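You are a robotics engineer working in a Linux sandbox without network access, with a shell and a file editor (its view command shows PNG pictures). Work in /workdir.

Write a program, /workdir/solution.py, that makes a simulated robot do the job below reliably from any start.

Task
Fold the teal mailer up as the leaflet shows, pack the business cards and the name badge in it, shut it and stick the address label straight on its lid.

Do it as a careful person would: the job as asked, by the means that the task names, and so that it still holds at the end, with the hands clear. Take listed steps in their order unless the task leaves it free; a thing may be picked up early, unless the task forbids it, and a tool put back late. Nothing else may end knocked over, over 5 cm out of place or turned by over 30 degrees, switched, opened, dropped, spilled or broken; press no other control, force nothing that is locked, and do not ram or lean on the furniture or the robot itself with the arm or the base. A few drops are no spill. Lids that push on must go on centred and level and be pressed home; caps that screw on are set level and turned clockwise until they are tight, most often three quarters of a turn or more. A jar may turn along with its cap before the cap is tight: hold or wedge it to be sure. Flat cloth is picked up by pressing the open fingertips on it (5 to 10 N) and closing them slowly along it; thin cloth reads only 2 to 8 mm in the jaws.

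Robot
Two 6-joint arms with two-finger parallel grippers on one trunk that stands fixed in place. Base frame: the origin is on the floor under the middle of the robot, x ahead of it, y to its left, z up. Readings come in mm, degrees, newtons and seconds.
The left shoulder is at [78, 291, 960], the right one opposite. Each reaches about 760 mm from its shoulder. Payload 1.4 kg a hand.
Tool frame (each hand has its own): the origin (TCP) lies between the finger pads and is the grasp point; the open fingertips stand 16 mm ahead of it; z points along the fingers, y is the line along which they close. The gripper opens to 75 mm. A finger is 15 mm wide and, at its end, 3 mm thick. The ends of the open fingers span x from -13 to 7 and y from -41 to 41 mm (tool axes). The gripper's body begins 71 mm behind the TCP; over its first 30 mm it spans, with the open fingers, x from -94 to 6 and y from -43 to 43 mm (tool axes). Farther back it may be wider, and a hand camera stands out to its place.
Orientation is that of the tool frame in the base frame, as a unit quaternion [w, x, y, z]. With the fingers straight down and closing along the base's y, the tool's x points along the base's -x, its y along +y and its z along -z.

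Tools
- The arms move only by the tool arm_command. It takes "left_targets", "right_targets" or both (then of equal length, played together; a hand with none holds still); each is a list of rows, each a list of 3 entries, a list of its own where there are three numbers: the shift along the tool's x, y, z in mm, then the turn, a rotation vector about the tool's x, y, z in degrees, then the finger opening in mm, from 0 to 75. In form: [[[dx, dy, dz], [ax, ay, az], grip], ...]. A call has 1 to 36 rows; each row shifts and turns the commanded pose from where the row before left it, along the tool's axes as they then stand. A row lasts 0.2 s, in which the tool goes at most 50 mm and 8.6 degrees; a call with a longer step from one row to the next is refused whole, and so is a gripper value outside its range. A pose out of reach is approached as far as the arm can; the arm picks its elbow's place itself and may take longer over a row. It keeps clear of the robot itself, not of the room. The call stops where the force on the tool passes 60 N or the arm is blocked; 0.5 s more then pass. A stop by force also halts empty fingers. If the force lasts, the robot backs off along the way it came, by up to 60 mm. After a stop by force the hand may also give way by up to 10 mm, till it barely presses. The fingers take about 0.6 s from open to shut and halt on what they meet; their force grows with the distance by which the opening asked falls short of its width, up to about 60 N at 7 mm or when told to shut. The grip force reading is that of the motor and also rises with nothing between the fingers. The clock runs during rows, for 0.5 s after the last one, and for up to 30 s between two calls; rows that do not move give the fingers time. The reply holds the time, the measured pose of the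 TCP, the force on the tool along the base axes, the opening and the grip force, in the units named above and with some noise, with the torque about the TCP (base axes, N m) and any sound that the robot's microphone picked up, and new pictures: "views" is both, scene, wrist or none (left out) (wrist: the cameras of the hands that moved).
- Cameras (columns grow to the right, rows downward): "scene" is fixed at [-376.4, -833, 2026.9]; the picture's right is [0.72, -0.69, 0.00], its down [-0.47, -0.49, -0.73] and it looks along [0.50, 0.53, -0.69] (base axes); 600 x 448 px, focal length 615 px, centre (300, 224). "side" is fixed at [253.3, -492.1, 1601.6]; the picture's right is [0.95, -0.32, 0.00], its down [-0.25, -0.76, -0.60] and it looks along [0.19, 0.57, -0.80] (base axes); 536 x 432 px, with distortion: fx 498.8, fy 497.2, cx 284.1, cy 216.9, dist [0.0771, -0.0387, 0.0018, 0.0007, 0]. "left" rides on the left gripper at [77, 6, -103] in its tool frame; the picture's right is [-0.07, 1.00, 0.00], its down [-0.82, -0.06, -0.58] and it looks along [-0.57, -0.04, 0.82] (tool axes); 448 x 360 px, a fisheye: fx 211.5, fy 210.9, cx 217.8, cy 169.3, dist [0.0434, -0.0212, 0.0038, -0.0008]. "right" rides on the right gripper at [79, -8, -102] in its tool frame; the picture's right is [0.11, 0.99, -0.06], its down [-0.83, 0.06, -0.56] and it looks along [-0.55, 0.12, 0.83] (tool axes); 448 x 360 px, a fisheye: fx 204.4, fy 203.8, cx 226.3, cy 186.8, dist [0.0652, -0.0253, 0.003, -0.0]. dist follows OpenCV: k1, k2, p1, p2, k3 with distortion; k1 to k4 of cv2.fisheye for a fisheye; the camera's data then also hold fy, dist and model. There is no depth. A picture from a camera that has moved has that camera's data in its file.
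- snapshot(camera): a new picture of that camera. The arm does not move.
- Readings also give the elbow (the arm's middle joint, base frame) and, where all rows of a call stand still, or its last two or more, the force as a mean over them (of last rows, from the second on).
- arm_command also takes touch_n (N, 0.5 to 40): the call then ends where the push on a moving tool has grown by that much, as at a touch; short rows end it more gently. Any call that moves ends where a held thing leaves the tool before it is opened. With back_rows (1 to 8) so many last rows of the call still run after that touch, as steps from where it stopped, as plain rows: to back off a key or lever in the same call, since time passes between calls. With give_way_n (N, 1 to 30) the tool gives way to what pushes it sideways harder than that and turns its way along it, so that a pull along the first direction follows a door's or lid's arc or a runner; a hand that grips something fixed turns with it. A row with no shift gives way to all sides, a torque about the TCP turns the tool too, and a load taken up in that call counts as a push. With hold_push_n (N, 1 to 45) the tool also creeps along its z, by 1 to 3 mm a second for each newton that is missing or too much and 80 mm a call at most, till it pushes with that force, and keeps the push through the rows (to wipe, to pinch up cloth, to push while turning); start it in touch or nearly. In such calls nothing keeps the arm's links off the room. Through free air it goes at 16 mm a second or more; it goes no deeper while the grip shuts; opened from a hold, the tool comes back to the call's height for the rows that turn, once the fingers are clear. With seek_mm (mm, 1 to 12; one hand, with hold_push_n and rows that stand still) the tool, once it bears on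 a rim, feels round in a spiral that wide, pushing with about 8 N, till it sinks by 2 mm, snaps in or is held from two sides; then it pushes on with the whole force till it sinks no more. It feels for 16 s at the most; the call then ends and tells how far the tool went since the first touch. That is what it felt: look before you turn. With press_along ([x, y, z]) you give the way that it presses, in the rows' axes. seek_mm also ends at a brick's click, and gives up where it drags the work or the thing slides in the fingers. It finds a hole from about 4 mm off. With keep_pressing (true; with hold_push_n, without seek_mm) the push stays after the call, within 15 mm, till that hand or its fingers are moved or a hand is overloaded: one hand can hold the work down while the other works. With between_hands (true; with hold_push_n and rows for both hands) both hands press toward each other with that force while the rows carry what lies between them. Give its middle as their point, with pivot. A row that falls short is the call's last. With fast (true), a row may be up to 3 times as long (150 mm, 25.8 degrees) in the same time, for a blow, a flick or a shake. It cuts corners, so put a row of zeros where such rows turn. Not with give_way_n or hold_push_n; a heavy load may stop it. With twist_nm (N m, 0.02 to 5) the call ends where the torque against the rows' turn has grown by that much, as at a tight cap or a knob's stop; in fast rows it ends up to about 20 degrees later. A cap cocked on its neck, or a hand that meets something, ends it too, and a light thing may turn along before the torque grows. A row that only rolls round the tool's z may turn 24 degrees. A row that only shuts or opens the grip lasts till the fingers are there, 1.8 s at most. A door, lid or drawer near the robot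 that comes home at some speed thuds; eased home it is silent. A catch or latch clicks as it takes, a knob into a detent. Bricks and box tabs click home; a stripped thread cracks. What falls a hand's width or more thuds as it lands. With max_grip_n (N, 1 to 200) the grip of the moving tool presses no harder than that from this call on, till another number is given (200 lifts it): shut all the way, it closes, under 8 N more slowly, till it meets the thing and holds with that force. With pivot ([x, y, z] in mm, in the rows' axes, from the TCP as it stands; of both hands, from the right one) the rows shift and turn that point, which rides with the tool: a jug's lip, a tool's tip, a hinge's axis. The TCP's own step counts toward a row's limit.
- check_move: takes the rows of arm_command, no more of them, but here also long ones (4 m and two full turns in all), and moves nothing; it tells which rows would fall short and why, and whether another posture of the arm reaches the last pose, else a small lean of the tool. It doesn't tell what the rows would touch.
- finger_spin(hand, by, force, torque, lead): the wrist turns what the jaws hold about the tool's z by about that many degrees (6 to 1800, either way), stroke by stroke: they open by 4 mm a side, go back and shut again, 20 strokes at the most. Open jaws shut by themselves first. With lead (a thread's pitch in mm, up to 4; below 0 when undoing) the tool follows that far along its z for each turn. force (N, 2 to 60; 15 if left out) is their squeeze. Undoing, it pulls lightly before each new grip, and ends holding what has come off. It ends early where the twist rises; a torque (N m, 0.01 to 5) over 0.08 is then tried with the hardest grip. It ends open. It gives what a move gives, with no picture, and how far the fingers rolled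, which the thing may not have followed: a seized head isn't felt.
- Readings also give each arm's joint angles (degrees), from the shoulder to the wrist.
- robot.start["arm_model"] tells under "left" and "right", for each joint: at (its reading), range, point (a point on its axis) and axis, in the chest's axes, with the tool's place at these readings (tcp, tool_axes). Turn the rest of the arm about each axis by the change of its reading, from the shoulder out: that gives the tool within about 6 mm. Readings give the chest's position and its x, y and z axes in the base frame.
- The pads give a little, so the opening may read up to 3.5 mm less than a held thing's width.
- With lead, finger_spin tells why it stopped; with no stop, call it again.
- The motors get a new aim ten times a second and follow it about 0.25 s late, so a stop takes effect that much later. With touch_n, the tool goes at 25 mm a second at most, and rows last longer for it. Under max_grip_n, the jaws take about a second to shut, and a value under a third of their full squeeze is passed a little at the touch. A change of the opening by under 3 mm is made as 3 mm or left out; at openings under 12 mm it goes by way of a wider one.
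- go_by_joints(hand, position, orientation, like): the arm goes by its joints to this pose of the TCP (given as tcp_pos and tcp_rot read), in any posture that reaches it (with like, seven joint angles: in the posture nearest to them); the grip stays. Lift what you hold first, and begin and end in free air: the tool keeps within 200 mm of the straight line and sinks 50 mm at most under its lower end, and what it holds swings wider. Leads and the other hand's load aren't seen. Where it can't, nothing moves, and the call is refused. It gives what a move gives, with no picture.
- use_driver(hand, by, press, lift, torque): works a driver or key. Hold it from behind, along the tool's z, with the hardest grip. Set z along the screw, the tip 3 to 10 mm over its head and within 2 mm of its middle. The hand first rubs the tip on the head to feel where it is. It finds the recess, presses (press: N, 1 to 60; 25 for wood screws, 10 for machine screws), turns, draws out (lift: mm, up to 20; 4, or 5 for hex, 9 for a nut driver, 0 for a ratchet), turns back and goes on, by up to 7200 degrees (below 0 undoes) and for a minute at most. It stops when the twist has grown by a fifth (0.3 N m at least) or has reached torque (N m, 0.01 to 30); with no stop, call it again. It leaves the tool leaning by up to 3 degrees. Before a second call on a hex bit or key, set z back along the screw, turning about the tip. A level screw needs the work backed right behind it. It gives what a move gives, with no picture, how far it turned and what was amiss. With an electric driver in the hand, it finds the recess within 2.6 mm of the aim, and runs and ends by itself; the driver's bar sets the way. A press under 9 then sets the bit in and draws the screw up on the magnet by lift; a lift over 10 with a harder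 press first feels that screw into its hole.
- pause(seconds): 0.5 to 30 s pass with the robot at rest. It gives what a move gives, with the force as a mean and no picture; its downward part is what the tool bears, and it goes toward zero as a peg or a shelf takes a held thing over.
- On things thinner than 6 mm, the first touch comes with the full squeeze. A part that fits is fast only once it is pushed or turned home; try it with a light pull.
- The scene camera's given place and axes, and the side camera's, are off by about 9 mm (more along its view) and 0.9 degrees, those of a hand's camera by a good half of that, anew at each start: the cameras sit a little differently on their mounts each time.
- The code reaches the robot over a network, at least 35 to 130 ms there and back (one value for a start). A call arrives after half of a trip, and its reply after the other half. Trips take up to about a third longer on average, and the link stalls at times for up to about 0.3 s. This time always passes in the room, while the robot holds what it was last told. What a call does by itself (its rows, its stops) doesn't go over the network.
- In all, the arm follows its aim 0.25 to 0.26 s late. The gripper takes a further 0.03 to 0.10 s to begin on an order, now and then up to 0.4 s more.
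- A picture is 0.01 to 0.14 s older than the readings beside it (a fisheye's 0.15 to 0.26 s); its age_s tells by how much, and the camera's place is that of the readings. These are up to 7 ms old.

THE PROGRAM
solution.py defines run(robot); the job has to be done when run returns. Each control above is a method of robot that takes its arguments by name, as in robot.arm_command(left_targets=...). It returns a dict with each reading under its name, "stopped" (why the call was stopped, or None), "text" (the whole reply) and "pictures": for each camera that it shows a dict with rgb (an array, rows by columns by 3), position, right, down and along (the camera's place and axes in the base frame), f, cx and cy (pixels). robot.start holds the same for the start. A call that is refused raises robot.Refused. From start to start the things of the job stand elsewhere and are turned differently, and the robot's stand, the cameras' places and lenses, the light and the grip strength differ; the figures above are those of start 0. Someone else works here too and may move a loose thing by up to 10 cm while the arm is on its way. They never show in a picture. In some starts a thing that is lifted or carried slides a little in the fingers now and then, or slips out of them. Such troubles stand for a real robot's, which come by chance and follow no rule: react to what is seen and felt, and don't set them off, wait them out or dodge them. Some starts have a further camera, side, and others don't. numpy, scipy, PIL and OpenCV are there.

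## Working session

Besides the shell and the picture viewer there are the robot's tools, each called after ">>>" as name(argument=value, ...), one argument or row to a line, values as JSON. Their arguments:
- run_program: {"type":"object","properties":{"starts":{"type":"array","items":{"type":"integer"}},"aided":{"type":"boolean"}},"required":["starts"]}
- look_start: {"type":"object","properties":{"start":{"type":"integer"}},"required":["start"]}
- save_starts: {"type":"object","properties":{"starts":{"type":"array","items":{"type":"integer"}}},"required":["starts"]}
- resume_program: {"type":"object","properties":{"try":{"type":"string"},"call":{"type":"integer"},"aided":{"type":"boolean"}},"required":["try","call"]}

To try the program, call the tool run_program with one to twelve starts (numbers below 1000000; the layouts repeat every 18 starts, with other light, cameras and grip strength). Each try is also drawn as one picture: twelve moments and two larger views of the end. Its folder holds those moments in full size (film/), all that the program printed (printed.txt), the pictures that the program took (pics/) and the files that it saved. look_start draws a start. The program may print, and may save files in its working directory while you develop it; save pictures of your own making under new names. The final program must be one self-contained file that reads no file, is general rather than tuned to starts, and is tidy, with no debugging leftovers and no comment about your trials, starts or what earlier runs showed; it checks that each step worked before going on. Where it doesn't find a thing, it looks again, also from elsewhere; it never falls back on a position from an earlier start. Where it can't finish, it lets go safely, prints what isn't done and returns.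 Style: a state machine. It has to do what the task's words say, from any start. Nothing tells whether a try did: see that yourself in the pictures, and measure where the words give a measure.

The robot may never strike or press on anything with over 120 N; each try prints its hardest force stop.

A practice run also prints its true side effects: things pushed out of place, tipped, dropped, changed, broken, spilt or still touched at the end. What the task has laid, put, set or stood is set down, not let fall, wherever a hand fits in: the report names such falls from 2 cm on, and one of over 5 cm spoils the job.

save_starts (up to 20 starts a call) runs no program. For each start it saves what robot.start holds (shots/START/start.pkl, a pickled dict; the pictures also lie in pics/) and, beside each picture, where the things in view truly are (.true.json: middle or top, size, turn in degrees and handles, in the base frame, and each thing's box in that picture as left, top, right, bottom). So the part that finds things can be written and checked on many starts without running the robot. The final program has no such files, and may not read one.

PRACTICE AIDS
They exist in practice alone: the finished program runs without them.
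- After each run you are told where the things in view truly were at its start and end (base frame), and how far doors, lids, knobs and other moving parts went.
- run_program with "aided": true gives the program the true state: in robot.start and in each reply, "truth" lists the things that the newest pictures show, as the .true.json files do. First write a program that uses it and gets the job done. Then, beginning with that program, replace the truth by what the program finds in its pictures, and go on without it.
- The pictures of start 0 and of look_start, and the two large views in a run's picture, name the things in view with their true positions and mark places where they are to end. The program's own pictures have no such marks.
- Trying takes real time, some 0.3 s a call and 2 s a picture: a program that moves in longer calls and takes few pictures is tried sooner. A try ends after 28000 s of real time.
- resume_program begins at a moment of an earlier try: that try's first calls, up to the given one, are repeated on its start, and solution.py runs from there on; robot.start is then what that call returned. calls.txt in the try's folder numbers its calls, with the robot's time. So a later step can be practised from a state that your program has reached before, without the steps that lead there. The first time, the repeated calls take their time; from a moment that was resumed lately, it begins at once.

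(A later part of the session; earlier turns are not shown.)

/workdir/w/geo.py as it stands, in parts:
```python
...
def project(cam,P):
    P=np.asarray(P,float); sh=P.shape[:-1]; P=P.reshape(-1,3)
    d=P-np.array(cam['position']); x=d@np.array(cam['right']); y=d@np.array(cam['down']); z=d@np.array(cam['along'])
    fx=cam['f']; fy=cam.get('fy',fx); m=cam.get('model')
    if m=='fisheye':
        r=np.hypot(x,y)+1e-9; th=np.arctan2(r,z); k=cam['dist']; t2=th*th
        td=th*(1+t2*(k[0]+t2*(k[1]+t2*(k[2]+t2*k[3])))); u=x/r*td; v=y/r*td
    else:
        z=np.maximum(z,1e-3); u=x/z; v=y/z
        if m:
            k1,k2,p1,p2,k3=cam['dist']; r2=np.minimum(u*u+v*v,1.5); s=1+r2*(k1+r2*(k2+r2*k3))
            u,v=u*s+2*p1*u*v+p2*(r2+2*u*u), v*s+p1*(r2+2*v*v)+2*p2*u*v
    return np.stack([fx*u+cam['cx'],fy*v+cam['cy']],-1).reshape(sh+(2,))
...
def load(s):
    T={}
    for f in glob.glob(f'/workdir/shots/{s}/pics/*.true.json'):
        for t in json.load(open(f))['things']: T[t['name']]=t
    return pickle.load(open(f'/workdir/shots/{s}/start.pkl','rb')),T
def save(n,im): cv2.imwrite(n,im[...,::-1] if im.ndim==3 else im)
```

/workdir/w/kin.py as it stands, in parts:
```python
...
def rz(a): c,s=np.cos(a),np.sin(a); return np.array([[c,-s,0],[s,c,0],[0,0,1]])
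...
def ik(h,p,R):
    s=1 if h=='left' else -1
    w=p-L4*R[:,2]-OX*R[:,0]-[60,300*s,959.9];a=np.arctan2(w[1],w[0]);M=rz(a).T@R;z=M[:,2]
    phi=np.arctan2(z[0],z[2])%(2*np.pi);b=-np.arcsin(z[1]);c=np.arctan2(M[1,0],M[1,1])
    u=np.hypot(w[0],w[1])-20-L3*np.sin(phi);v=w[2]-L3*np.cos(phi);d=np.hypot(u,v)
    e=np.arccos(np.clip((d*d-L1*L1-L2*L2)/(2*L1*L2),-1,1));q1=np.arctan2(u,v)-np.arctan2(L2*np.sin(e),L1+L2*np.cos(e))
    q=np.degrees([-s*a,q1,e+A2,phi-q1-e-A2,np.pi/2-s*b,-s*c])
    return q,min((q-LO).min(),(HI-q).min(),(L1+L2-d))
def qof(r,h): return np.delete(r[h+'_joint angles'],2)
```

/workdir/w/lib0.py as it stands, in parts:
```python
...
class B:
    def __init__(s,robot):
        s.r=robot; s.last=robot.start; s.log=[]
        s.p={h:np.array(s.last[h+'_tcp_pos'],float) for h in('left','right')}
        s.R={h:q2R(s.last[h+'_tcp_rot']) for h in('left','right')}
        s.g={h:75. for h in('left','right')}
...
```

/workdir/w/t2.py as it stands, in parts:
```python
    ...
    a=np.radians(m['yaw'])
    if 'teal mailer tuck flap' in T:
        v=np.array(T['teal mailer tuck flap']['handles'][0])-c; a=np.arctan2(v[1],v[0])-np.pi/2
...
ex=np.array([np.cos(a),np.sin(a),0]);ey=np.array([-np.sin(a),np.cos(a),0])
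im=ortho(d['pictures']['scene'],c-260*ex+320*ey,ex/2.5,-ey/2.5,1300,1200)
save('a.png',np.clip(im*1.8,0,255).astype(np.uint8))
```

>>> run_program(
  starts=[9,12,5],
  aided=true,
)

```text
start 9: the program ran to its end; ended at 330 s after 186 calls; force stops 0; side effects: none; picture: runs/003_start9/film.png
truly, at the start (base frame, mm): teal mailer middle [445.0, 104.0, 743.0], turned -92.0 degrees; business cards middle [576.0, -151.0, 751.0], turned 20.0 degrees; teal mailer inside top [449.0, 104.0, 744.0], turned -92.0 degrees; name badge middle [704.0, -105.0, 750.0], turned -92.0 degrees; address label middle [589.0, 427.0, 818.0], turned -109.0 degrees; teal mailer front wall middle [361.0, 108.0, 743.0], turned to 0.0 degrees (shut 90.0, open 0.0); teal mailer left front ear middle [367.0, 230.0, 743.0], turned to -0.0 degrees (shut 90.0, open 0.0); teal mailer left outer wall middle [450.0, 234.0, 743.0], turned to 0.0 degrees (shut 90.0, open 0.0); teal mailer right front ear middle [358.0, -15.0, 743.0], turned to -0.0 degrees (shut 90.0, open 0.0); teal mailer left wall top middle [451.0, 266.0, 743.0], turned to 0.0 degrees (shut 90.0, open 0.0); teal mailer left inner wall middle [452.0, 296.0, 743.0], turned to 0.0 degrees (shut 90.0, open 0.0); name slat middle [558.0, -371.0, 758.0], turned -78.0 degrees; teal mailer right outer wall middle [440.0, -25.0, 743.0], turned to 0.0 degrees (shut 90.0, open 0.0); teal mailer back wall middle [529.0, 101.0, 743.0], turned to -0.0 degrees (shut 90.0, open 0.0); teal mailer left back ear middle [532.0, 224.0, 743.0], turned to 0.0 degrees (shut 90.0, open 0.0); teal mailer right wall top middle [439.0, -57.0, 743.0], turned to 0.0 degrees (shut 90.0, open 0.0)
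truly, at the end (base frame, mm): teal mailer middle [450.0, 95.0, 743.0], turned -91.0 degrees; business cards middle [576.0, -151.0, 751.0], turned 20.0 degrees; teal mailer inside top [454.0, 95.0, 744.0], turned -91.0 degrees; name badge middle [704.0, -105.0, 750.0], turned -92.0 degrees; address label middle [589.0, 427.0, 818.0], turned -109.0 degrees; teal mailer left front ear middle [369.0, 219.0, 743.0], turned to 0.0 degrees (shut 90.0, open 0.0); teal mailer left inner wall middle [453.0, 288.0, 743.0], turned to 0.0 degrees (shut 90.0, open 0.0); teal mailer left wall top middle [452.0, 257.0, 743.0], turned to 0.0 degrees (shut 90.0, open 0.0); teal mailer left outer wall middle [452.0, 225.0, 743.0], turned to 0.0 degrees (shut 90.0, open 0.0); name slat middle [558.0, -371.0, 758.0], turned -78.0 degrees; name slat middle [593.0, -363.0, 758.0], turned -78.0 degrees; teal mailer left back ear middle [534.0, 217.0, 743.0], turned to 0.0 degrees (shut 90.0, open 0.0); teal mailer front wall middle [366.0, 97.0, 743.0], turned to 0.1 degrees (shut 90.0, open 0.0); label feeder middle [630.0, 412.0, 780.0], turned -109.0 degrees; name slat middle [628.0, -355.0, 758.0], turned -78.0 degrees
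truly, parts that move: teal mailer front wall turns from 90 (shut) to 0 (open) degrees: 0 at the start, 0 to 0.1 on the way, 0.1 at the end; teal mailer left front ear turns from 90 (shut) to 0 (open) degrees: -0 at the start, -0 to -0 on the way, 0 at the end; teal mailer left outer wall turns from 90 (shut) to 0 (open) degrees: 0 at the start, 0 to 0 on the way, 0 at the end; teal mailer right front ear turns from 90 (shut) to 0 (open) degrees: -0 at the start, -0 to -0 on the way, 0 at the end; teal mailer left wall top turns from 90 (shut) to 0 (open) degrees: 0 at the start, 0 to 0 on the way, 0 at the end; teal mailer left inner wall turns from 90 (shut) to 0 (open) degrees: 0 at the start, 0 to 0 on the way, 0 at the end; teal mailer right outer wall turns from 90 (shut) to 0 (open) degrees: 0 at the start, 0 to 0 on the way, 0 at the end; teal mailer back wall turns from 90 (shut) to 0 (open) degrees: -0 at the start, -0 to -0 on the way, -0 at the end
ot [-0.2  0.7  0.3] F [1.2, 0.1, -0.5] w 0.0 [47.3, 49.2, 0.0, 77.1, -10.3, 86.2, -46.4] None
right cmd [354.8 165.1 827.4] err [0.4 1.3 2.9] rot [ 0.3 -0.6  0.6] F [0.2, -0.7, 1.2] w 75.1 [43.0, 51.5, 0.0, 98.1, -27.0, 47.6, 57.6] None
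right cmd [354.8 165.1 827.4] err [-0.3  1.4  2.8] rot [ 0.5 -0.6  0.6] F [-0.6, -0.5, 0.3] w 75.1 [43.1, 51.5, 0.0, 98.3, -27.1, 47.6, 57.6] None
right cmd [ 330. -200.  980.] err [ 2.1  0.1 -4.2] rot [0.3 0.6 0.8] F [0.3, -0.3, -0.1] w 75.1 [17.4, 13.5, 0.0, 90.5, 76.5, 89.4, 16.6] None
right cmd [ 250. -430. 1000.] err [ 5.8 -3.3 -2.8] rot [-0.1  0.   0.5] F [-0.3, 0.9, -0.8] w 75.1 [-29.0, 0.4, 0.0, 100.3, 79.2, 90.1, -29.5] None
real 175.83080434799194
........................................................................................................................................................................................................................................................................................................................................................................................................................................................................................................................................................................................................................................................................................................................................................................................................................................................................................................................................................................................................................................................................................................................................................................................................................................................................................................................................................................................................................................................................................................................................................................................................................................................................................................................................................................................................................................................................

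start 12: the program ran to its end; ended at 347 s after 186 calls; force stops 0; side effects: none; picture: runs/003_start12/film.png
truly, at the start (base frame, mm): teal mailer middle [423.0, -19.0, 758.0], turned -85.0 degrees; business cards middle [555.0, -256.0, 767.0], turned -146.0 degrees; teal mailer inside top [427.0, -19.0, 759.0], turned -85.0 degrees; name badge middle [410.0, -282.0, 765.0], turned 55.0 degrees; address label middle [616.0, 239.0, 833.0], turned -124.0 degrees; name slat middle [331.0, -508.0, 774.0], turned -96.0 degrees; name slat middle [369.0, -512.0, 774.0], turned -96.0 degrees; teal mailer left front ear middle [331.0, 96.0, 758.0], turned to -0.0 degrees (shut 90.0, open 0.0); name slat middle [407.0, -516.0, 774.0], turned -96.0 degrees; teal mailer front wall middle [340.0, -26.0, 758.0], turned to 0.0 degrees (shut 90.0, open 0.0); slat holder middle [426.0, -518.0, 764.0], turned -96.0 degrees; name slat middle [445.0, -520.0, 774.0], turned -96.0 degrees; teal mailer left outer wall middle [412.0, 111.0, 758.0], turned to 0.0 degrees (shut 90.0, open 0.0); teal mailer left wall top middle [409.0, 142.0, 758.0], turned to 0.0 degrees (shut 90.0, open 0.0); teal mailer left inner wall middle [407.0, 172.0, 758.0], turned to 0.0 degrees (shut 90.0, open 0.0); name slat middle [483.0, -525.0, 774.0], turned -96.0 degrees
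truly, at the end (base frame, mm): teal mailer middle [424.0, -14.0, 758.0], turned -86.0 degrees; business cards middle [555.0, -256.0, 767.0], turned -146.0 degrees; teal mailer inside top [428.0, -14.0, 759.0], turned -86.0 degrees; name badge middle [410.0, -282.0, 765.0], turned 55.0 degrees; address label middle [616.0, 239.0, 833.0], turned -124.0 degrees; name slat middle [331.0, -508.0, 774.0], turned -96.0 degrees; name slat middle [369.0, -512.0, 774.0], turned -96.0 degrees; name slat middle [407.0, -516.0, 774.0], turned -96.0 degrees; slat holder middle [426.0, -518.0, 764.0], turned -96.0 degrees; name slat middle [445.0, -520.0, 774.0], turned -96.0 degrees; name slat middle [483.0, -525.0, 774.0], turned -96.0 degrees; name slat middle [521.0, -529.0, 774.0], turned -96.0 degrees; teal mailer right inner wall middle [439.0, -206.0, 758.0], turned to 0.0 degrees (shut 90.0, open 0.0); teal mailer left inner wall middle [410.0, 178.0, 758.0], turned to 0.0 degrees (shut 90.0, open 0.0); teal mailer right front ear middle [352.0, -143.0, 758.0], turned to 0.0 degrees (shut 90.0, open 0.0); teal mailer right wall top middle [437.0, -175.0, 758.0], turned to 0.0 degrees (shut 90.0, open 0.0)
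truly, parts that move: teal mailer left front ear turns from 90 (shut) to 0 (open) degrees: -0 at the start, -0 to 0.1 on the way, 0.1 at the end; teal mailer front wall turns from 90 (shut) to 0 (open) degrees: 0 at the start, 0 to 0.1 on the way, 0.1 at the end; teal mailer left outer wall turns from 90 (shut) to 0 (open) degrees: 0 at the start, 0 to 0 on the way, 0 at the end; teal mailer left wall top turns from 90 (shut) to 0 (open) degrees: 0 at the start, 0 to 0 on the way, 0 at the end; teal mailer left inner wall turns from 90 (shut) to 0 (open) degrees: 0 at the start, 0 to 0 on the way, 0 at the end; teal mailer right inner wall turns from 90 (shut) to 0 (open) degrees: 0 at the start, 0 to 0 on the way, 0 at the end; teal mailer right front ear turns from 90 (shut) to 0 (open) degrees: -0 at the start, -0 to -0 on the way, 0 at the end; teal mailer right wall top turns from 90 (shut) to 0 (open) degrees: 0 at the start, 0 to 0 on the way, 0 at the end
0.2 -0. ] F [-0.6, -0.1, -0.2] w 0.0 [14.2, 19.1, 0.0, 110.4, 44.2, 61.4, 51.1] None
right cmd [514.2 -62.5 842.2] err [ 0.3  1.7 -0.4] rot [ 0.4  0.  -0. ] F [1.2, 0.1, 2.1] w 75.0 [32.5, 33.3, 0.0, 124.8, -35.6, 89.6, -82.9] None
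right cmd [514.2 -62.5 842.2] err [ 0.8  1.  -0. ] rot [ 0.4  0.  -0. ] F [-0.2, 0.2, -0.3] w 75.0 [32.4, 33.2, 0.0, 124.8, -35.6, 89.5, -83.0] None
right cmd [ 330. -200.  980.] err [ 0.1 -1.5 -5.8] rot [-0.1  0.3  0.5] F [-2.9, 0.8, -1.5] w 75.0 [17.5, 12.8, 0.0, 91.6, 75.9, 90.0, 17.1] None
right cmd [ 250. -430. 1000.] err [ 2.3 -3.6 -2.5] rot [-0.6  0.1  0.1] F [0.8, -0.4, 0.9] w 75.0 [-29.1, -0.2, 0.0, 100.9, 79.2, 90.6, -29.2] None
real 183.97740149497986
........................................................................................................................................................................................................................................................................................................................................................................................................................................................................................................................................................................................................................................................................................................................................................................................................................................................................................................................................................................................................................................................................................................................................................................................................................................................................................................................................................................................................................................................................................................................................................................................................................................................................................................................................................................................................................................................................

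start 5: the program ran to its end; ended at 337 s after 186 calls; force stops 0; side effects: none; picture: runs/003_start5/film.png
truly, at the start (base frame, mm): teal mailer middle [428.0, 38.0, 754.0], turned -95.0 degrees; business cards middle [471.0, -292.0, 762.0], turned 172.0 degrees; teal mailer inside top [432.0, 38.0, 755.0], turned -95.0 degrees; name badge middle [328.0, -326.0, 761.0], turned 157.0 degrees; address label middle [622.0, 307.0, 828.0], turned -91.0 degrees; teal mailer right front ear middle [334.0, -76.0, 754.0], turned to -0.0 degrees (shut 90.0, open 0.0); teal mailer right inner wall middle [410.0, -153.0, 754.0], turned to 0.0 degrees (shut 90.0, open 0.0); teal mailer right wall top middle [413.0, -122.0, 754.0], turned to 0.0 degrees (shut 90.0, open 0.0); teal mailer right outer wall middle [416.0, -91.0, 754.0], turned to 0.0 degrees (shut 90.0, open 0.0); teal mailer front wall middle [345.0, 46.0, 754.0], turned to 0.0 degrees (shut 90.0, open 0.0); teal mailer right back ear middle [498.0, -92.0, 754.0], turned to 0.0 degrees (shut 90.0, open 0.0); teal mailer back wall middle [512.0, 30.0, 754.0], turned to -0.0 degrees (shut 90.0, open 0.0); teal mailer right lid wing middle [585.0, -91.0, 754.0], turned to 0.0 degrees (shut 90.0, open 0.0); teal mailer left front ear middle [358.0, 168.0, 754.0], turned to -0.0 degrees (shut 90.0, open 0.0); teal mailer left inner wall middle [446.0, 229.0, 754.0], turned to 0.0 degrees (shut 90.0, open 0.0); teal mailer lid middle [594.0, 22.0, 754.0], turned to -0.0 degrees (shut 90.0, open 0.0)
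truly, at the end (base frame, mm): teal mailer middle [424.0, 33.0, 754.0], turned -95.0 degrees; business cards middle [471.0, -292.0, 762.0], turned 172.0 degrees; teal mailer inside top [428.0, 32.0, 755.0], turned -95.0 degrees; name badge middle [328.0, -326.0, 761.0], turned 157.0 degrees; address label middle [622.0, 307.0, 828.0], turned -91.0 degrees; name slat middle [329.0, -491.0, 770.0], turned -100.0 degrees; name slat middle [366.0, -498.0, 770.0], turned -100.0 degrees; name slat middle [403.0, -504.0, 770.0], turned -100.0 degrees; slat holder middle [421.0, -507.0, 760.0], turned -100.0 degrees; name slat middle [440.0, -510.0, 770.0], turned -100.0 degrees; name slat middle [476.0, -517.0, 770.0], turned -100.0 degrees; name slat middle [513.0, -523.0, 770.0], turned -100.0 degrees; teal mailer left inner wall middle [442.0, 224.0, 754.0], turned to -0.0 degrees (shut 90.0, open 0.0); teal mailer left front ear middle [353.0, 162.0, 754.0], turned to 0.0 degrees (shut 90.0, open 0.0); teal mailer left wall top middle [439.0, 193.0, 754.0], turned to -0.0 degrees (shut 90.0, open 0.0); teal mailer right inner wall middle [407.0, -159.0, 754.0], turned to -0.0 degrees (shut 90.0, open 0.0)
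truly, parts that move: teal mailer right front ear turns from 90 (shut) to 0 (open) degrees: -0 at the start, -0 to -0 on the way, 0 at the end; teal mailer right inner wall turns from 90 (shut) to 0 (open) degrees: 0 at the start, 0 to 0 on the way, -0 at the end; teal mailer right wall top turns from 90 (shut) to 0 (open) degrees: 0 at the start, 0 to 0 on the way, -0 at the end; teal mailer right outer wall turns from 90 (shut) to 0 (open) degrees: 0 at the start, 0 to 0 on the way, 0 at the end; teal mailer front wall turns from 90 (shut) to 0 (open) degrees: 0 at the start, 0 to 0 on the way, 0 at the end; teal mailer right back ear turns from 90 (shut) to 0 (open) degrees: 0 at the start, 0 to 0 on the way, 0 at the end; teal mailer back wall turns from 90 (shut) to 0 (open) degrees: -0 at the start, -0 to 0.2 on the way, 0.2 at the end; teal mailer right lid wing turns from 90 (shut) to 0 (open) degrees: 0 at the start, 0 to 0 on the way, 0 at the end
 [0.1 0.4 0.2] F [1.2, -0.1, 0.3] w 0.0 [41.9, 31.7, 0.0, 115.1, -26.7, 98.3, 55.0] None
right cmd [362.6  62.7 900.5] err [ 0.9 -1.4 -0.7] rot [0.3 0.1 0.2] F [-0.2, 0.1, 0.6] w 74.9 [59.0, 17.6, 0.0, 128.2, -13.3, 129.4, 110.9] None
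right cmd [362.6  62.7 900.5] err [ 1.1 -1.4 -0.5] rot [0.3 0.1 0.2] F [0.9, -0.2, 0.3] w 74.9 [58.9, 17.6, 0.0, 128.2, -13.3, 129.4, 111.0] None
right cmd [ 330. -200.  980.] err [-1.6  0.2  0.4] rot [ 0.5 -0.1 -0.1] F [-1.7, -1.1, -0.2] w 74.9 [17.5, 12.0, 0.0, 91.2, 76.5, 89.5, 17.6] None
right cmd [ 250. -430. 1000.] err [-0.6 -2.  -2.5] rot [-0.2  0.1  0.3] F [0.2, 0.5, 0.2] w 74.9 [-29.2, -0.9, 0.0, 101.5, 79.3, 90.4, -29.5] None
real 181.81620240211487
........................................................................................................................................................................................................................................................................................................................................................................................................................................................................................................................................................................................................................................................................................................................................................................................................................................................................................................................................................................................................................................................................................................................................................................................................................................................................................................................................................................................................................................................................................................................................................................................................................................................................................................................................................................................................................................................................
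```

```bash
cd /workdir; grep real runs/*/printed.txt; df -h . | tail -1
```

```text
runs/003_start12/printed.txt:real 183.97740149497986
runs/003_start5/printed.txt:real 181.81620240211487
runs/003_start9/printed.txt:real 175.83080434799194
/dev/vda        252G  1.7G   80G   2% /
```

```bash
cd /workdir/w; cat > t3.py <<'E'
from kin import *; from lib0 import *
for s in (9,12,5):
    first,out=pickle.load(open(f'../runs/003_start{s}/log.pkl','rb'))
    print([(int(r['time_s']),*[t['centre'][:2] for t in r['truth'] if t['name']=='teal mailer']) for h,p,R,r1,r in out[::8]])
    prev={}
    D={'left':[],'right':[]}
    for h,p,R,r1,r in out:
        qc=ik(h,p,R)[0]; q=qof(r,h)
        if h in prev: D[h].append(np.r_[qc-prev[h],q-qc,q-qof(r1,h)])
        prev[h]=qc
    np.set_printoptions(precision=2)
    for h in D:
        d=np.array(D[h]); print(h,'mean',d[:,6:12].mean(0),'sd',d[:,6:12].std(0),'signed',(d[:,6:12]*np.sign(d[:,:6])).mean(0),'max',abs(d[:,6:12]).max(0),'settle',d[:,12:].std(0))
E
python3 t3.py
```

```text
[(6, [445.0, 104.0]), (31, [445.0, 104.0]), (60, [445.0, 104.0]), (91, [445.0, 104.0]), (117, [445.0, 104.0]), (140, [445.0, 104.0]), (177, [445.0, 104.0]), (207, [445.0, 104.0]), (235, [445.0, 104.0]), (266, [445.0, 104.0]), (291, [450.0, 95.0]), (319, [450.0, 95.0])]
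left mean [-0.27 -0.02  0.02  0.15 -0.31 -0.2 ] sd [0.24 0.46 0.44 0.51 0.31 0.35] signed [-0.04 -0.19 -0.12 -0.18 -0.14 -0.14] max [0.81 0.96 1.07 1.31 1.01 0.89] settle [0.09 0.06 0.08 0.1  0.08 0.07]
right mean [ 0.03  0.05  0.19 -0.32 -0.22 -0.27] sd [0.18 0.48 0.53 0.49 0.3  0.35] signed [-0.12 -0.33 -0.29 -0.21 -0.2  -0.25] max [0.43 0.95 1.21 1.75 0.73 0.94] settle [0.07 0.06 0.09 0.07 0.05 0.05]
[(7, [423.0, -19.0]), (34, [423.0, -19.0]), (63, [423.0, -19.0]), (93, [424.0, -14.0]), (119, [424.0, -14.0]), (149, [424.0, -14.0]), (186, [424.0, -14.0]), (212, [424.0, -14.0]), (247, [424.0, -14.0]), (274, [424.0, -14.0]), (309, [424.0, -14.0]), (334, [424.0, -14.0])]
left mean [ 0.02  0.05 -0.15  0.22  0.09 -0.07] sd [0.19 0.47 0.37 0.37 0.3  0.31] signed [-0.09 -0.23 -0.08 -0.12 -0.19 -0.19] max [0.46 1.13 1.08 0.88 0.66 0.79] settle [0.08 0.07 0.12 0.1  0.09 0.05]
right mean [-0.22  0.24  0.01 -0.2  -0.27 -0.22] sd [0.26 0.47 0.52 0.54 0.34 0.26] signed [-0.08 -0.32 -0.23 -0.16 -0.17 -0.13] max [0.73 1.18 1.3  1.2  0.95 0.74] settle [0.05 0.07 0.08 0.07 0.06 0.07]
[(6, [428.0, 38.0]), (32, [428.0, 38.0]), (62, [428.0, 38.0]), (91, [428.0, 38.0]), (119, [428.0, 38.0]), (143, [424.0, 33.0]), (180, [424.0, 33.0]), (209, [424.0, 33.0]), (238, [424.0, 33.0]), (264, [424.0, 33.0]), (297, [424.0, 33.0]), (328, [424.0, 33.0])]
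left mean [-0.01 -0.08 -0.19  0.32 -0.02 -0.05] sd [0.2  0.36 0.34 0.44 0.29 0.29] signed [-0.12 -0.16 -0.08 -0.18 -0.18 -0.18] max [0.43 0.94 0.78 1.46 0.62 0.58] settle [0.08 0.07 0.1  0.05 0.06 0.05]
right mean [-0.08 -0.18  0.47 -0.47 -0.29 -0.01] sd [0.24 0.52 0.54 0.42 0.33 0.27] signed [-0.1  -0.36 -0.21 -0.19 -0.16 -0.14] max [0.49 1.64 2.42 1.41 0.8  0.6 ] settle [0.08 0.06 0.09 0.08 0.08 0.07]
```

```bash
cd /workdir/w; cat > t3.py <<'E'
from kin import *; from lib0 import *
for s in (9,12,5):
    first,out=pickle.load(open(f'../runs/003_start{s}/log.pkl','rb'))
    c=[[t['centre'] for t in r['truth'] if t['name']=='teal mailer'] for h,p,R,r1,r in out]
    for i in range(1,len(c)):
        if c[i]!=c[i-1]:
            print(s,i,c[i-1],c[i])
            for h,p,R,r1,r in out[i-1:i+1]: print('  ',h,p,R[:,2],p+R@[77,0,-103],qof(r,h),r1['time_s'],[t['centre'] for t in r1['truth'] if t['name']=='teal mailer'],[k for k in r1 if k not in first[0]])
E
python3 t3.py
```

```text
9 79 [[445.0, 104.0, 743.0]] [[450.0, 95.0, 743.0]]
   right [402.5 161.1 787.6] [-0.1  0.9 -0.4] [331.4  65.5 836.1] [ 38.1  66.1  82.8 -23.8  40.5  69.5] 282.4 [[445.0, 104.0, 743.0]] ["right joints allow a turn about the tool's z of"]
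   right [406.8  56.9 886.1] [ 0.7  0.2 -0.7] [321.4 -32.9 920.8] [ 55.4  31.   98.8  10.6 114.9 -20.9] 286.7 [[450.0, 95.0, 743.0]] ["right joints allow a turn about the tool's z of"]
12 22 [[423.0, -19.0, 758.0]] [[424.0, -14.0, 758.0]]
   left [417.7 -18.  800.2] [-0.1 -0.7 -0.7] [352.3  64.7 873.7] [25.5 52.6 83.7 26.4 46.3 27.3] 82.6 [[423.0, -19.0, 758.0]] ["left joints allow a turn about the tool's z of"]
   left [413.4  48.8 801.4] [ 0.5 -0.2 -0.8] [301.6  97.6 842.2] [ 39.   29.6 115.3   2.8 102.2   8.1] 85.7 [[424.0, -14.0, 758.0]] ["left joints allow a turn about the tool's z of"]
5 40 [[428.0, 38.0, 754.0]] [[424.0, 33.0, 754.0]]
   left [552.3  27.1 902.9] [ 0.8 -0.3 -0.5] [441.2  90.  887.8] [ 33.9  31.7 101.7 -13.4 103.  -11.2] 138.5 [[428.0, 38.0, 754.0]] ["left joints allow a turn about the tool's z of"]
   left [345.  -78.4 821.5] [-0.1 -0.9 -0.4] [297.7  -2.7 914. ] [ 33.1  47.4 111.8 -22.5  36.5  90.2] 143.0 [[424.0, 33.0, 754.0]] ["left joints allow a turn about the tool's z of"]
```

```bash
cd /workdir/w; cat > fit0.py <<'E'
from kin import *; from lib0 import *; from geo import *
from scipy.ndimage import map_coordinates as mc
half=[(0,-102.7),(7,-105.7),(10,-112.7),(98.4,-112.7),(98.4,-111),(122,-111),(146.7,-96),(146.7,-60),(144,-57.5),(100,-57.5),(100,-55),(158.8,-55),(158.8,-52.5),(220.3,-49),(220.3,49),(158.8,52.5),(158.8,55),(100,55),(100,57.5),(144,57.5),(146.7,60),(146.7,96),(122,110),(92.6,112.8),(104,117),(116,126),(128,140),(140,158),(140,199),(92.6,218),(92.6,220.7),(87,220.7),(87,252),(85,261),(78,269),(68,272.5),(0,272.5)]
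poly=np.array(half+[(-x,y) for x,y in half[-2:0:-1]])
def samples(poly,step=4):
    P=[];N=[]
    for a,b in zip(poly,np.roll(poly,-1,0)):
        L=np.linalg.norm(b-a);n=int(L/step)
        if L<7: continue
        for t in (np.arange(n)+.5)/n:
            p=a+t*(b-a)
            if 54<abs(p[1])<58.5 and abs(p[0])<150: continue
            P.append(p);N.append(np.array([b[1]-a[1],a[0]-b[0]])/L)
    return np.c_[P,np.zeros(len(P))],np.c_[N,np.zeros(len(P))]
SP,SN=samples(poly)
def teal(rgb):
    f=cv2.GaussianBlur(rgb.astype(np.float32),(0,0),.6)+6
    return np.log(f[...,1]*.6+f[...,2]*.4)-np.log(f[...,0])
def camT(c): return np.array(c['position']),Rot.from_matrix(np.stack([c['right'],c['down'],c['along']],1)).as_matrix()
def withT(c,p,R): return dict(c,position=p,right=R[:,0],down=R[:,1],along=R[:,2])
def fit(c,Mp,MR):
    p,R=camT(c);P=Mp+SP@MR.T;N=SN@MR.T;t=teal(c['rgb']);g=c['rgb'][...,0].astype(np.float32)
    H,W=t.shape
    for rad in(40,30,20,14,9,5,3,3):
        cc=withT(c,p,R);uv=project(cc,P);n=project(cc,P+np.cross([0,0,1],N))-uv;n=np.c_[n[:,1],-n[:,0]];n/=np.linalg.norm(n,axis=1)[:,None]
        n*=np.sign(((project(cc,P+N)-uv)*n).sum(1))[:,None]
        s=np.arange(-rad-2,rad+2.01,.5);X=uv[:,None]+s[None,:,None]*n[:,None]
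        T=mc(t,[X[...,1],X[...,0]],order=1);G=mc(g,[X[...,1],X[...,0]],order=1)
        d=(G[:,5:-3]-G[:,3:-5])*(T[:,:-8]>.4)*(T[:,8:]<.3)*(G[:,8:]>G[:,:-8]*1.6)
        k=d.argmax(1);i=np.arange(len(k));ok=(d[i,k]>8)&(k>0)&(k<d.shape[1]-1)
        e=G[:,5:-3]-G[:,3:-5];k=k.clip(1,d.shape[1]-2);a,b,cn=e[i,k-1],e[i,k],e[i,k+1]
        off=s[4:-4][k]+.5*np.clip(.5*(a-cn)/np.minimum(a-2*b+cn,-1e-3),-1,1)
        if ok.sum()<30: return None
        tgt=(uv+off[:,None]*n)[ok];nn=n[ok];PP=P[ok]
        for it in range(5):
            f=lambda x:((project(withT(c,p+x[:3],Rot.from_rotvec(x[3:]/200).as_matrix()@R),PP)-tgt)*nn).sum(1)
            r=f(np.zeros(6));J=np.stack([(f(np.eye(6)[j]*.01)-r)/.01 for j in range(6)],1)
            w=1/(1+(r/max(rad/6,.4))**2);Hs=J.T@(J*w[:,None])
            x=-np.linalg.solve(Hs+np.diag([1,1,1,0,0,0])*(rad>10)*50+1e-3*np.eye(6),J.T@(w*r));p=p+x[:3];R=Rot.from_rotvec(x[3:]/200).as_matrix()@R
    return p,R,ok.sum(),np.median(abs(r)),Hs,(PP,tgt,nn,np.where(ok)[0])
CEN={'teal mailer':(0,0),'lid':(0,166.7),'tuck flap':(0,246.5),'back wall':(0,83.9),'front wall':(0,-83.9)}
for sd,sg in(('left',-1),('right',1)):
    for n,(x,y) in {'lid wing':(114.2,168.2),'back ear':(122.6,82.4),'front ear':(122.6,-82.4),'outer wall':(129.8,0),'wall top':(161.2,0),'inner wall':(192,0)}.items(): CEN[sd+' '+n]=(sg*x,y)
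def flatpose(truths):
    A=[];Bq=[]
    for t in truths:
        n=t['name'].replace('teal mailer ','')
        if n in CEN: A.append(CEN[n]);Bq.append(t['centre'])
    A=np.array(A);Bq=np.array(Bq);a=(A-A.mean(0))@[1,1j];b=(Bq-Bq.mean(0))[:,:2]@[1,1j];R=rz(np.angle((b*a.conj()).sum()))
    return Bq.mean(0)-R@np.r_[A.mean(0),0],R
if __name__=='__main__':
  res={}
  for s in (9,12,5):
    first,out=pickle.load(open(f'../runs/003_start{s}/log.pkl','rb'));res[s]=[]
    key=[str([t['centre'] for t in o[4]['truth'] if t['name']=='teal mailer']) for o in out]
    for i,(h,p,R,r1,r) in enumerate(out):
        if key[i]=='[]': continue
        Mp,MR=flatpose([t for o,k in zip(out,key) if k==key[i] for t in o[4]['truth']]);c=r['pictures'][h];f=fit(c,Mp,MR)
        if f is None: continue
        p0,R0=camT(c)
        if i%8==0: print(s,h,qof(r,h),f[2],round(f[3],2),f[0]-p0,np.degrees(Rot.from_matrix(f[1]@R0.T).as_rotvec()),'tip',f[0]+f[1]@R0.T@(r[h+'_tcp_pos']-p0)-r[h+'_tcp_pos'])
        res[s].append((i,h,Mp,MR,f))
  pickle.dump(res,open('fit0.pkl','wb'))
E
python3 fit0.py
```

```text
9 left [ 15.4  47.   80.   55.  104.7  20.9] 230 0.4 [11.2  7.6  3.2] [-3.1  2.3 -0.3] tip [ 7.3  1.9 -1.3]
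9 left [33.5 52.3 53.2 76.1 59.7 -6.6] 104 0.13 [15.3  7.7 -4.7] [-3.7  1.9 -1. ] tip [11.   2.2  1.2]
9 left [ 38.8  49.5  99.7 -26.5 118.9 -51.1] 106 0.16 [14.5  3.4 -1. ] [ 1.1  2.2 -2.9] tip [ 8.6 -0.5 -6.2]
9 left [  0.4  -3.9 140.2   6.9  71.1  16.2] 339 0.26 [6.3 6.1 4.2] [-1.4  0.3 -2.6] tip [ 4.9 -0.4  4.1]
9 left [ 41.5  23.7 123.8  10.7 110.1  55. ] 243 0.24 [ 8.  17.4  4.4] [-1.2  3.1 -2.6] tip [ 5.7 10.8 -2.5]
9 left [ 27.7  27.6 111.8 -19.7 102.7 -11.1] 149 0.21 [14.  13.3  2. ] [ 0.4  1.8 -4.7] tip [ 8.8  4.  -2. ]
9 right [ 48.1  52.3  85.1   1.4 130.3 107.9] 224 0.24 [ -2.9  -2.4 -15.4] [-3.8  0.7  1.2] tip [ -1.5  -2.4 -11. ]
9 right [ 29.3  57.   88.2 -27.1  64.6  56.7] 205 0.26 [ -4.7  -3.2 -11.2] [-2.7 -1.7  0.5] tip [ -4.8  -2.7 -10. ]
9 right [ 22.8  45.4 127.  -42.2  39.9  57. ] 208 0.22 [-4.6 -7.6 -6.4] [-1.  -2.2  1.1] tip [-4.8 -6.3 -4. ]
9 right [ 33.3  41.  104.8 -11.4  96.5  71.9] 213 0.33 [-10.3   0.4  -8.6] [-3.4 -0.4  1.4] tip [-9.4  0.8 -6.3]
9 right [ 54.8  41.  126.2 -45.4 125.1  84.7] 252 0.16 [ -1.7  -8.2 -15.3] [-4.  -0.7  1.4] tip [ -0.7  -5.4 -10.9]
9 right [ 47.3  49.2  77.1 -10.3  86.2 -46.4] 135 0.25 [ 19.3 -10.1 -14.7] [-0.7 -0.5  3.6] tip [ 10.8  -8.7 -16.1]
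12 left [ 31.1  55.5  60.1  66.4 104.5  20.3] 300 0.27 [ 0.7  6.5 -0. ] [ 1.2  0.1 -3.2] tip [ 0.7  3.3 -0.1]
12 left [ 36.1  38.8 110.2 -32.1  76.7 -91.9] 183 0.21 [ 0.5 -0.3  6.2] [ 2.8 -2.5 -1.4] tip [-0.6  2.  -0. ]
12 left [ 60.8  33.3 105.8  -0.3 109.8 -10.9] 215 0.17 [ 7.6 11.6 -2.3] [ 3.1 -2.1 -2.6] tip [ 3.8  9.5 -5.1]
12 left [16.8 40.1 89.4 10.1 59.1 44.3] 203 0.4 [ -3.9   1.  -12.2] [ 2.  -2.6 -1.9] tip [-3.1 -1.2 -8.5]
12 left [46.1 42.7 76.2 56.7 96.7 89. ] 312 0.41 [-10.7   8.2  -9.2] [ 1.4 -1.2 -3.7] tip [-5.2  5.4 -6.2]
12 left [52.5 37.8 83.  30.8 92.7 -7.8] 216 0.17 [ 5.4  9.2 -5.6] [ 2.  -2.  -3.1] tip [ 1.8  7.4 -6.7]
12 right [ 55.2  18.4 106.6  53.  122.1 -75.9] 329 0.34 [-7.9  4.3 16.9] [-2.1 -1.6 -1.2] tip [-3.8 -0.4 16.3]
12 right [ 36.6  40.8  81.5  -0.5  78.3 -10.8] 134 0.16 [-14.4 -14.5  -2. ] [-0.9  0.9 -0.5] tip [-13.1 -14.9  -4.8]
12 right [ 44.3  14.3 120.3  11.8  99.6   2.9] 323 0.3 [-13.5  -3.7   5.3] [-1.2  0.  -1.1] tip [-12.   -6.4   3.6]
12 right [ 25.4  27.7 105.3  -1.6  76.4 -27.2] 239 0.25 [-14.1  -7.7   2.6] [-1.2  0.8 -0.7] tip [-12.9  -8.8  -0.7]
12 right [ 45.9  29.1 101.7  -2.7 119.2  63.9] 199 0.23 [-13.8  -1.1  -2.2] [-0.1 -0.4 -0.1] tip [-13.8  -1.4  -1.4]
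12 right [ 14.2  19.1 110.4  44.2  61.4  51.1] 294 0.23 [-3.9  3.8 14.6] [-1.1  0.3 -0.7] tip [-4.3  0.8 13.9]
5 left [ 24.2  50.3  71.   60.9 104.7  20.7] 208 0.33 [ 2.2 -8.  -3.4] [ 2.2 -0.7  2. ] tip [ 2.7 -1.4 -1.7]
5 left [ 47.1  25.5 103.4  49.2 116.1 -48.1] 233 0.35 [-4.7 -3.9 -2.6] [ 1.7 -1.8  1.3] tip [-0.1  0.2 -3.1]
5 left [34.8 49.6 70.3 25.7 74.1  5. ] 177 0.32 [-1.8  0.4 -4.2] [1.3 0.5 1.4] tip [ 0.   3.3 -6.9]
5 left [18.8 47.  95.9 20.5 45.7 26. ] 190 0.23 [ 2.  -1.2  0.5] [2.1 1.3 1.5] tip [ 2.4  3.3 -3.9]
5 left [38.8 35.8 82.9 43.3 79.  93.6] 208 0.43 [ 6.1  1.9 -6.1] [1.8 0.8 1.3] tip [ 3.9  6.7 -6.1]
5 left [ 33.1  47.4 111.8 -22.5  36.5  90.2] 131 0.32 [ 5.8  2.6 -5.5] [1.  1.3 1.4] tip [ 5.5  5.5 -8.2]
5 right [ 43.6  43.6  98.5  -2.8 130.6 108.8] 194 0.27 [ 14.9  -8.4 -23.1] [-3.8  3.1  0.5] tip [ 14.   -9.6 -22.2]
5 right [ 40.9  49.6  66.4   5.5  78.  -10.5] 129 0.28 [  7.4  -7.9 -19.1] [-2.1  0.3  0.9] tip [  5.7  -6.6 -23.7]
5 right [ 57.6  51.4  70.7  38.8 111.8 -69.9] 131 0.23 [ 16.4 -10.1 -16.2] [-2.7  1.7  1.5] tip [ 11.2 -15.6 -19.3]
5 right [ 30.1  32.4  81.6  68.9  67.7 -78. ] 225 0.26 [  7.8  -0.2 -11.1] [-0.6  2.3  0.8] tip [ 3.7 -1.6 -9.8]
5 right [ 28.4  16.4 111.5  15.9  65.5  38. ] 288 0.33 [  6.3   1.1 -12.2] [-2.3  1.4  1. ] tip [  3.8   0.9 -17.3]
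5 right [ 41.9  31.7 115.1 -26.7  98.3  55. ] 206 0.23 [ 13.9  -9.  -20.1] [-3.8  1.3  1.4] tip [ 13.4  -6.2 -24.4]
```

```bash
cd /workdir/w; cat > t4.py <<'E'
from fit0 import *
res=pickle.load(open('fit0.pkl','rb'));S=4
W,H=240*S,410*S;acc=np.zeros((H,W,3));ws=np.zeros((H,W))
j,i=np.meshgrid(np.arange(W),np.arange(H))
for s in res:
    first,out=pickle.load(open(f'../runs/003_start{s}/log.pkl','rb'))
    for k,h,Mp,MR,f in res[s][::2]:
        if f[2]<150 or f[3]>.35: continue
        c=withT(out[k][4]['pictures'][h],f[0],f[1])
        for sg in(1,-1):
            P=np.stack([sg*j/S,285-i/S,0*i],-1)@MR.T+Mp
            uv=cv2.resize(project(c,cv2.resize(P,(W//8,H//8))).astype(np.float32),(W,H));im=cv2.remap(c['rgb'],uv[...,0],uv[...,1],cv2.INTER_CUBIC)
            d=np.linalg.norm(P-f[0],axis=-1);w=((f[0][2]-Mp[2])/d/d*100)**6*(uv[...,1]<185)*(uv[...,1]>3)*(np.hypot(uv[...,0]-c['cx'],uv[...,1]-c['cy'])<190)
            acc+=im*w[...,None];ws+=w
im=(acc/(ws[...,None]+1e-30));im=(im*255/im.max()).clip(0,255).astype(np.uint8).copy()
for x in range(0,240,10):
    for y in range(-120,285,10): cv2.circle(im,(x*S,(285-y)*S),2 if x%50==0 and y%50==0 else 0,(0,0,255),-1)
cv2.polylines(im,[np.round(np.c_[poly[:,0]*S,(285-poly[:,1])*S]).astype(np.int32)],True,(255,0,0),1)
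save('a.png',im)
E
python3 t4.py
```

```text
(no output)
```

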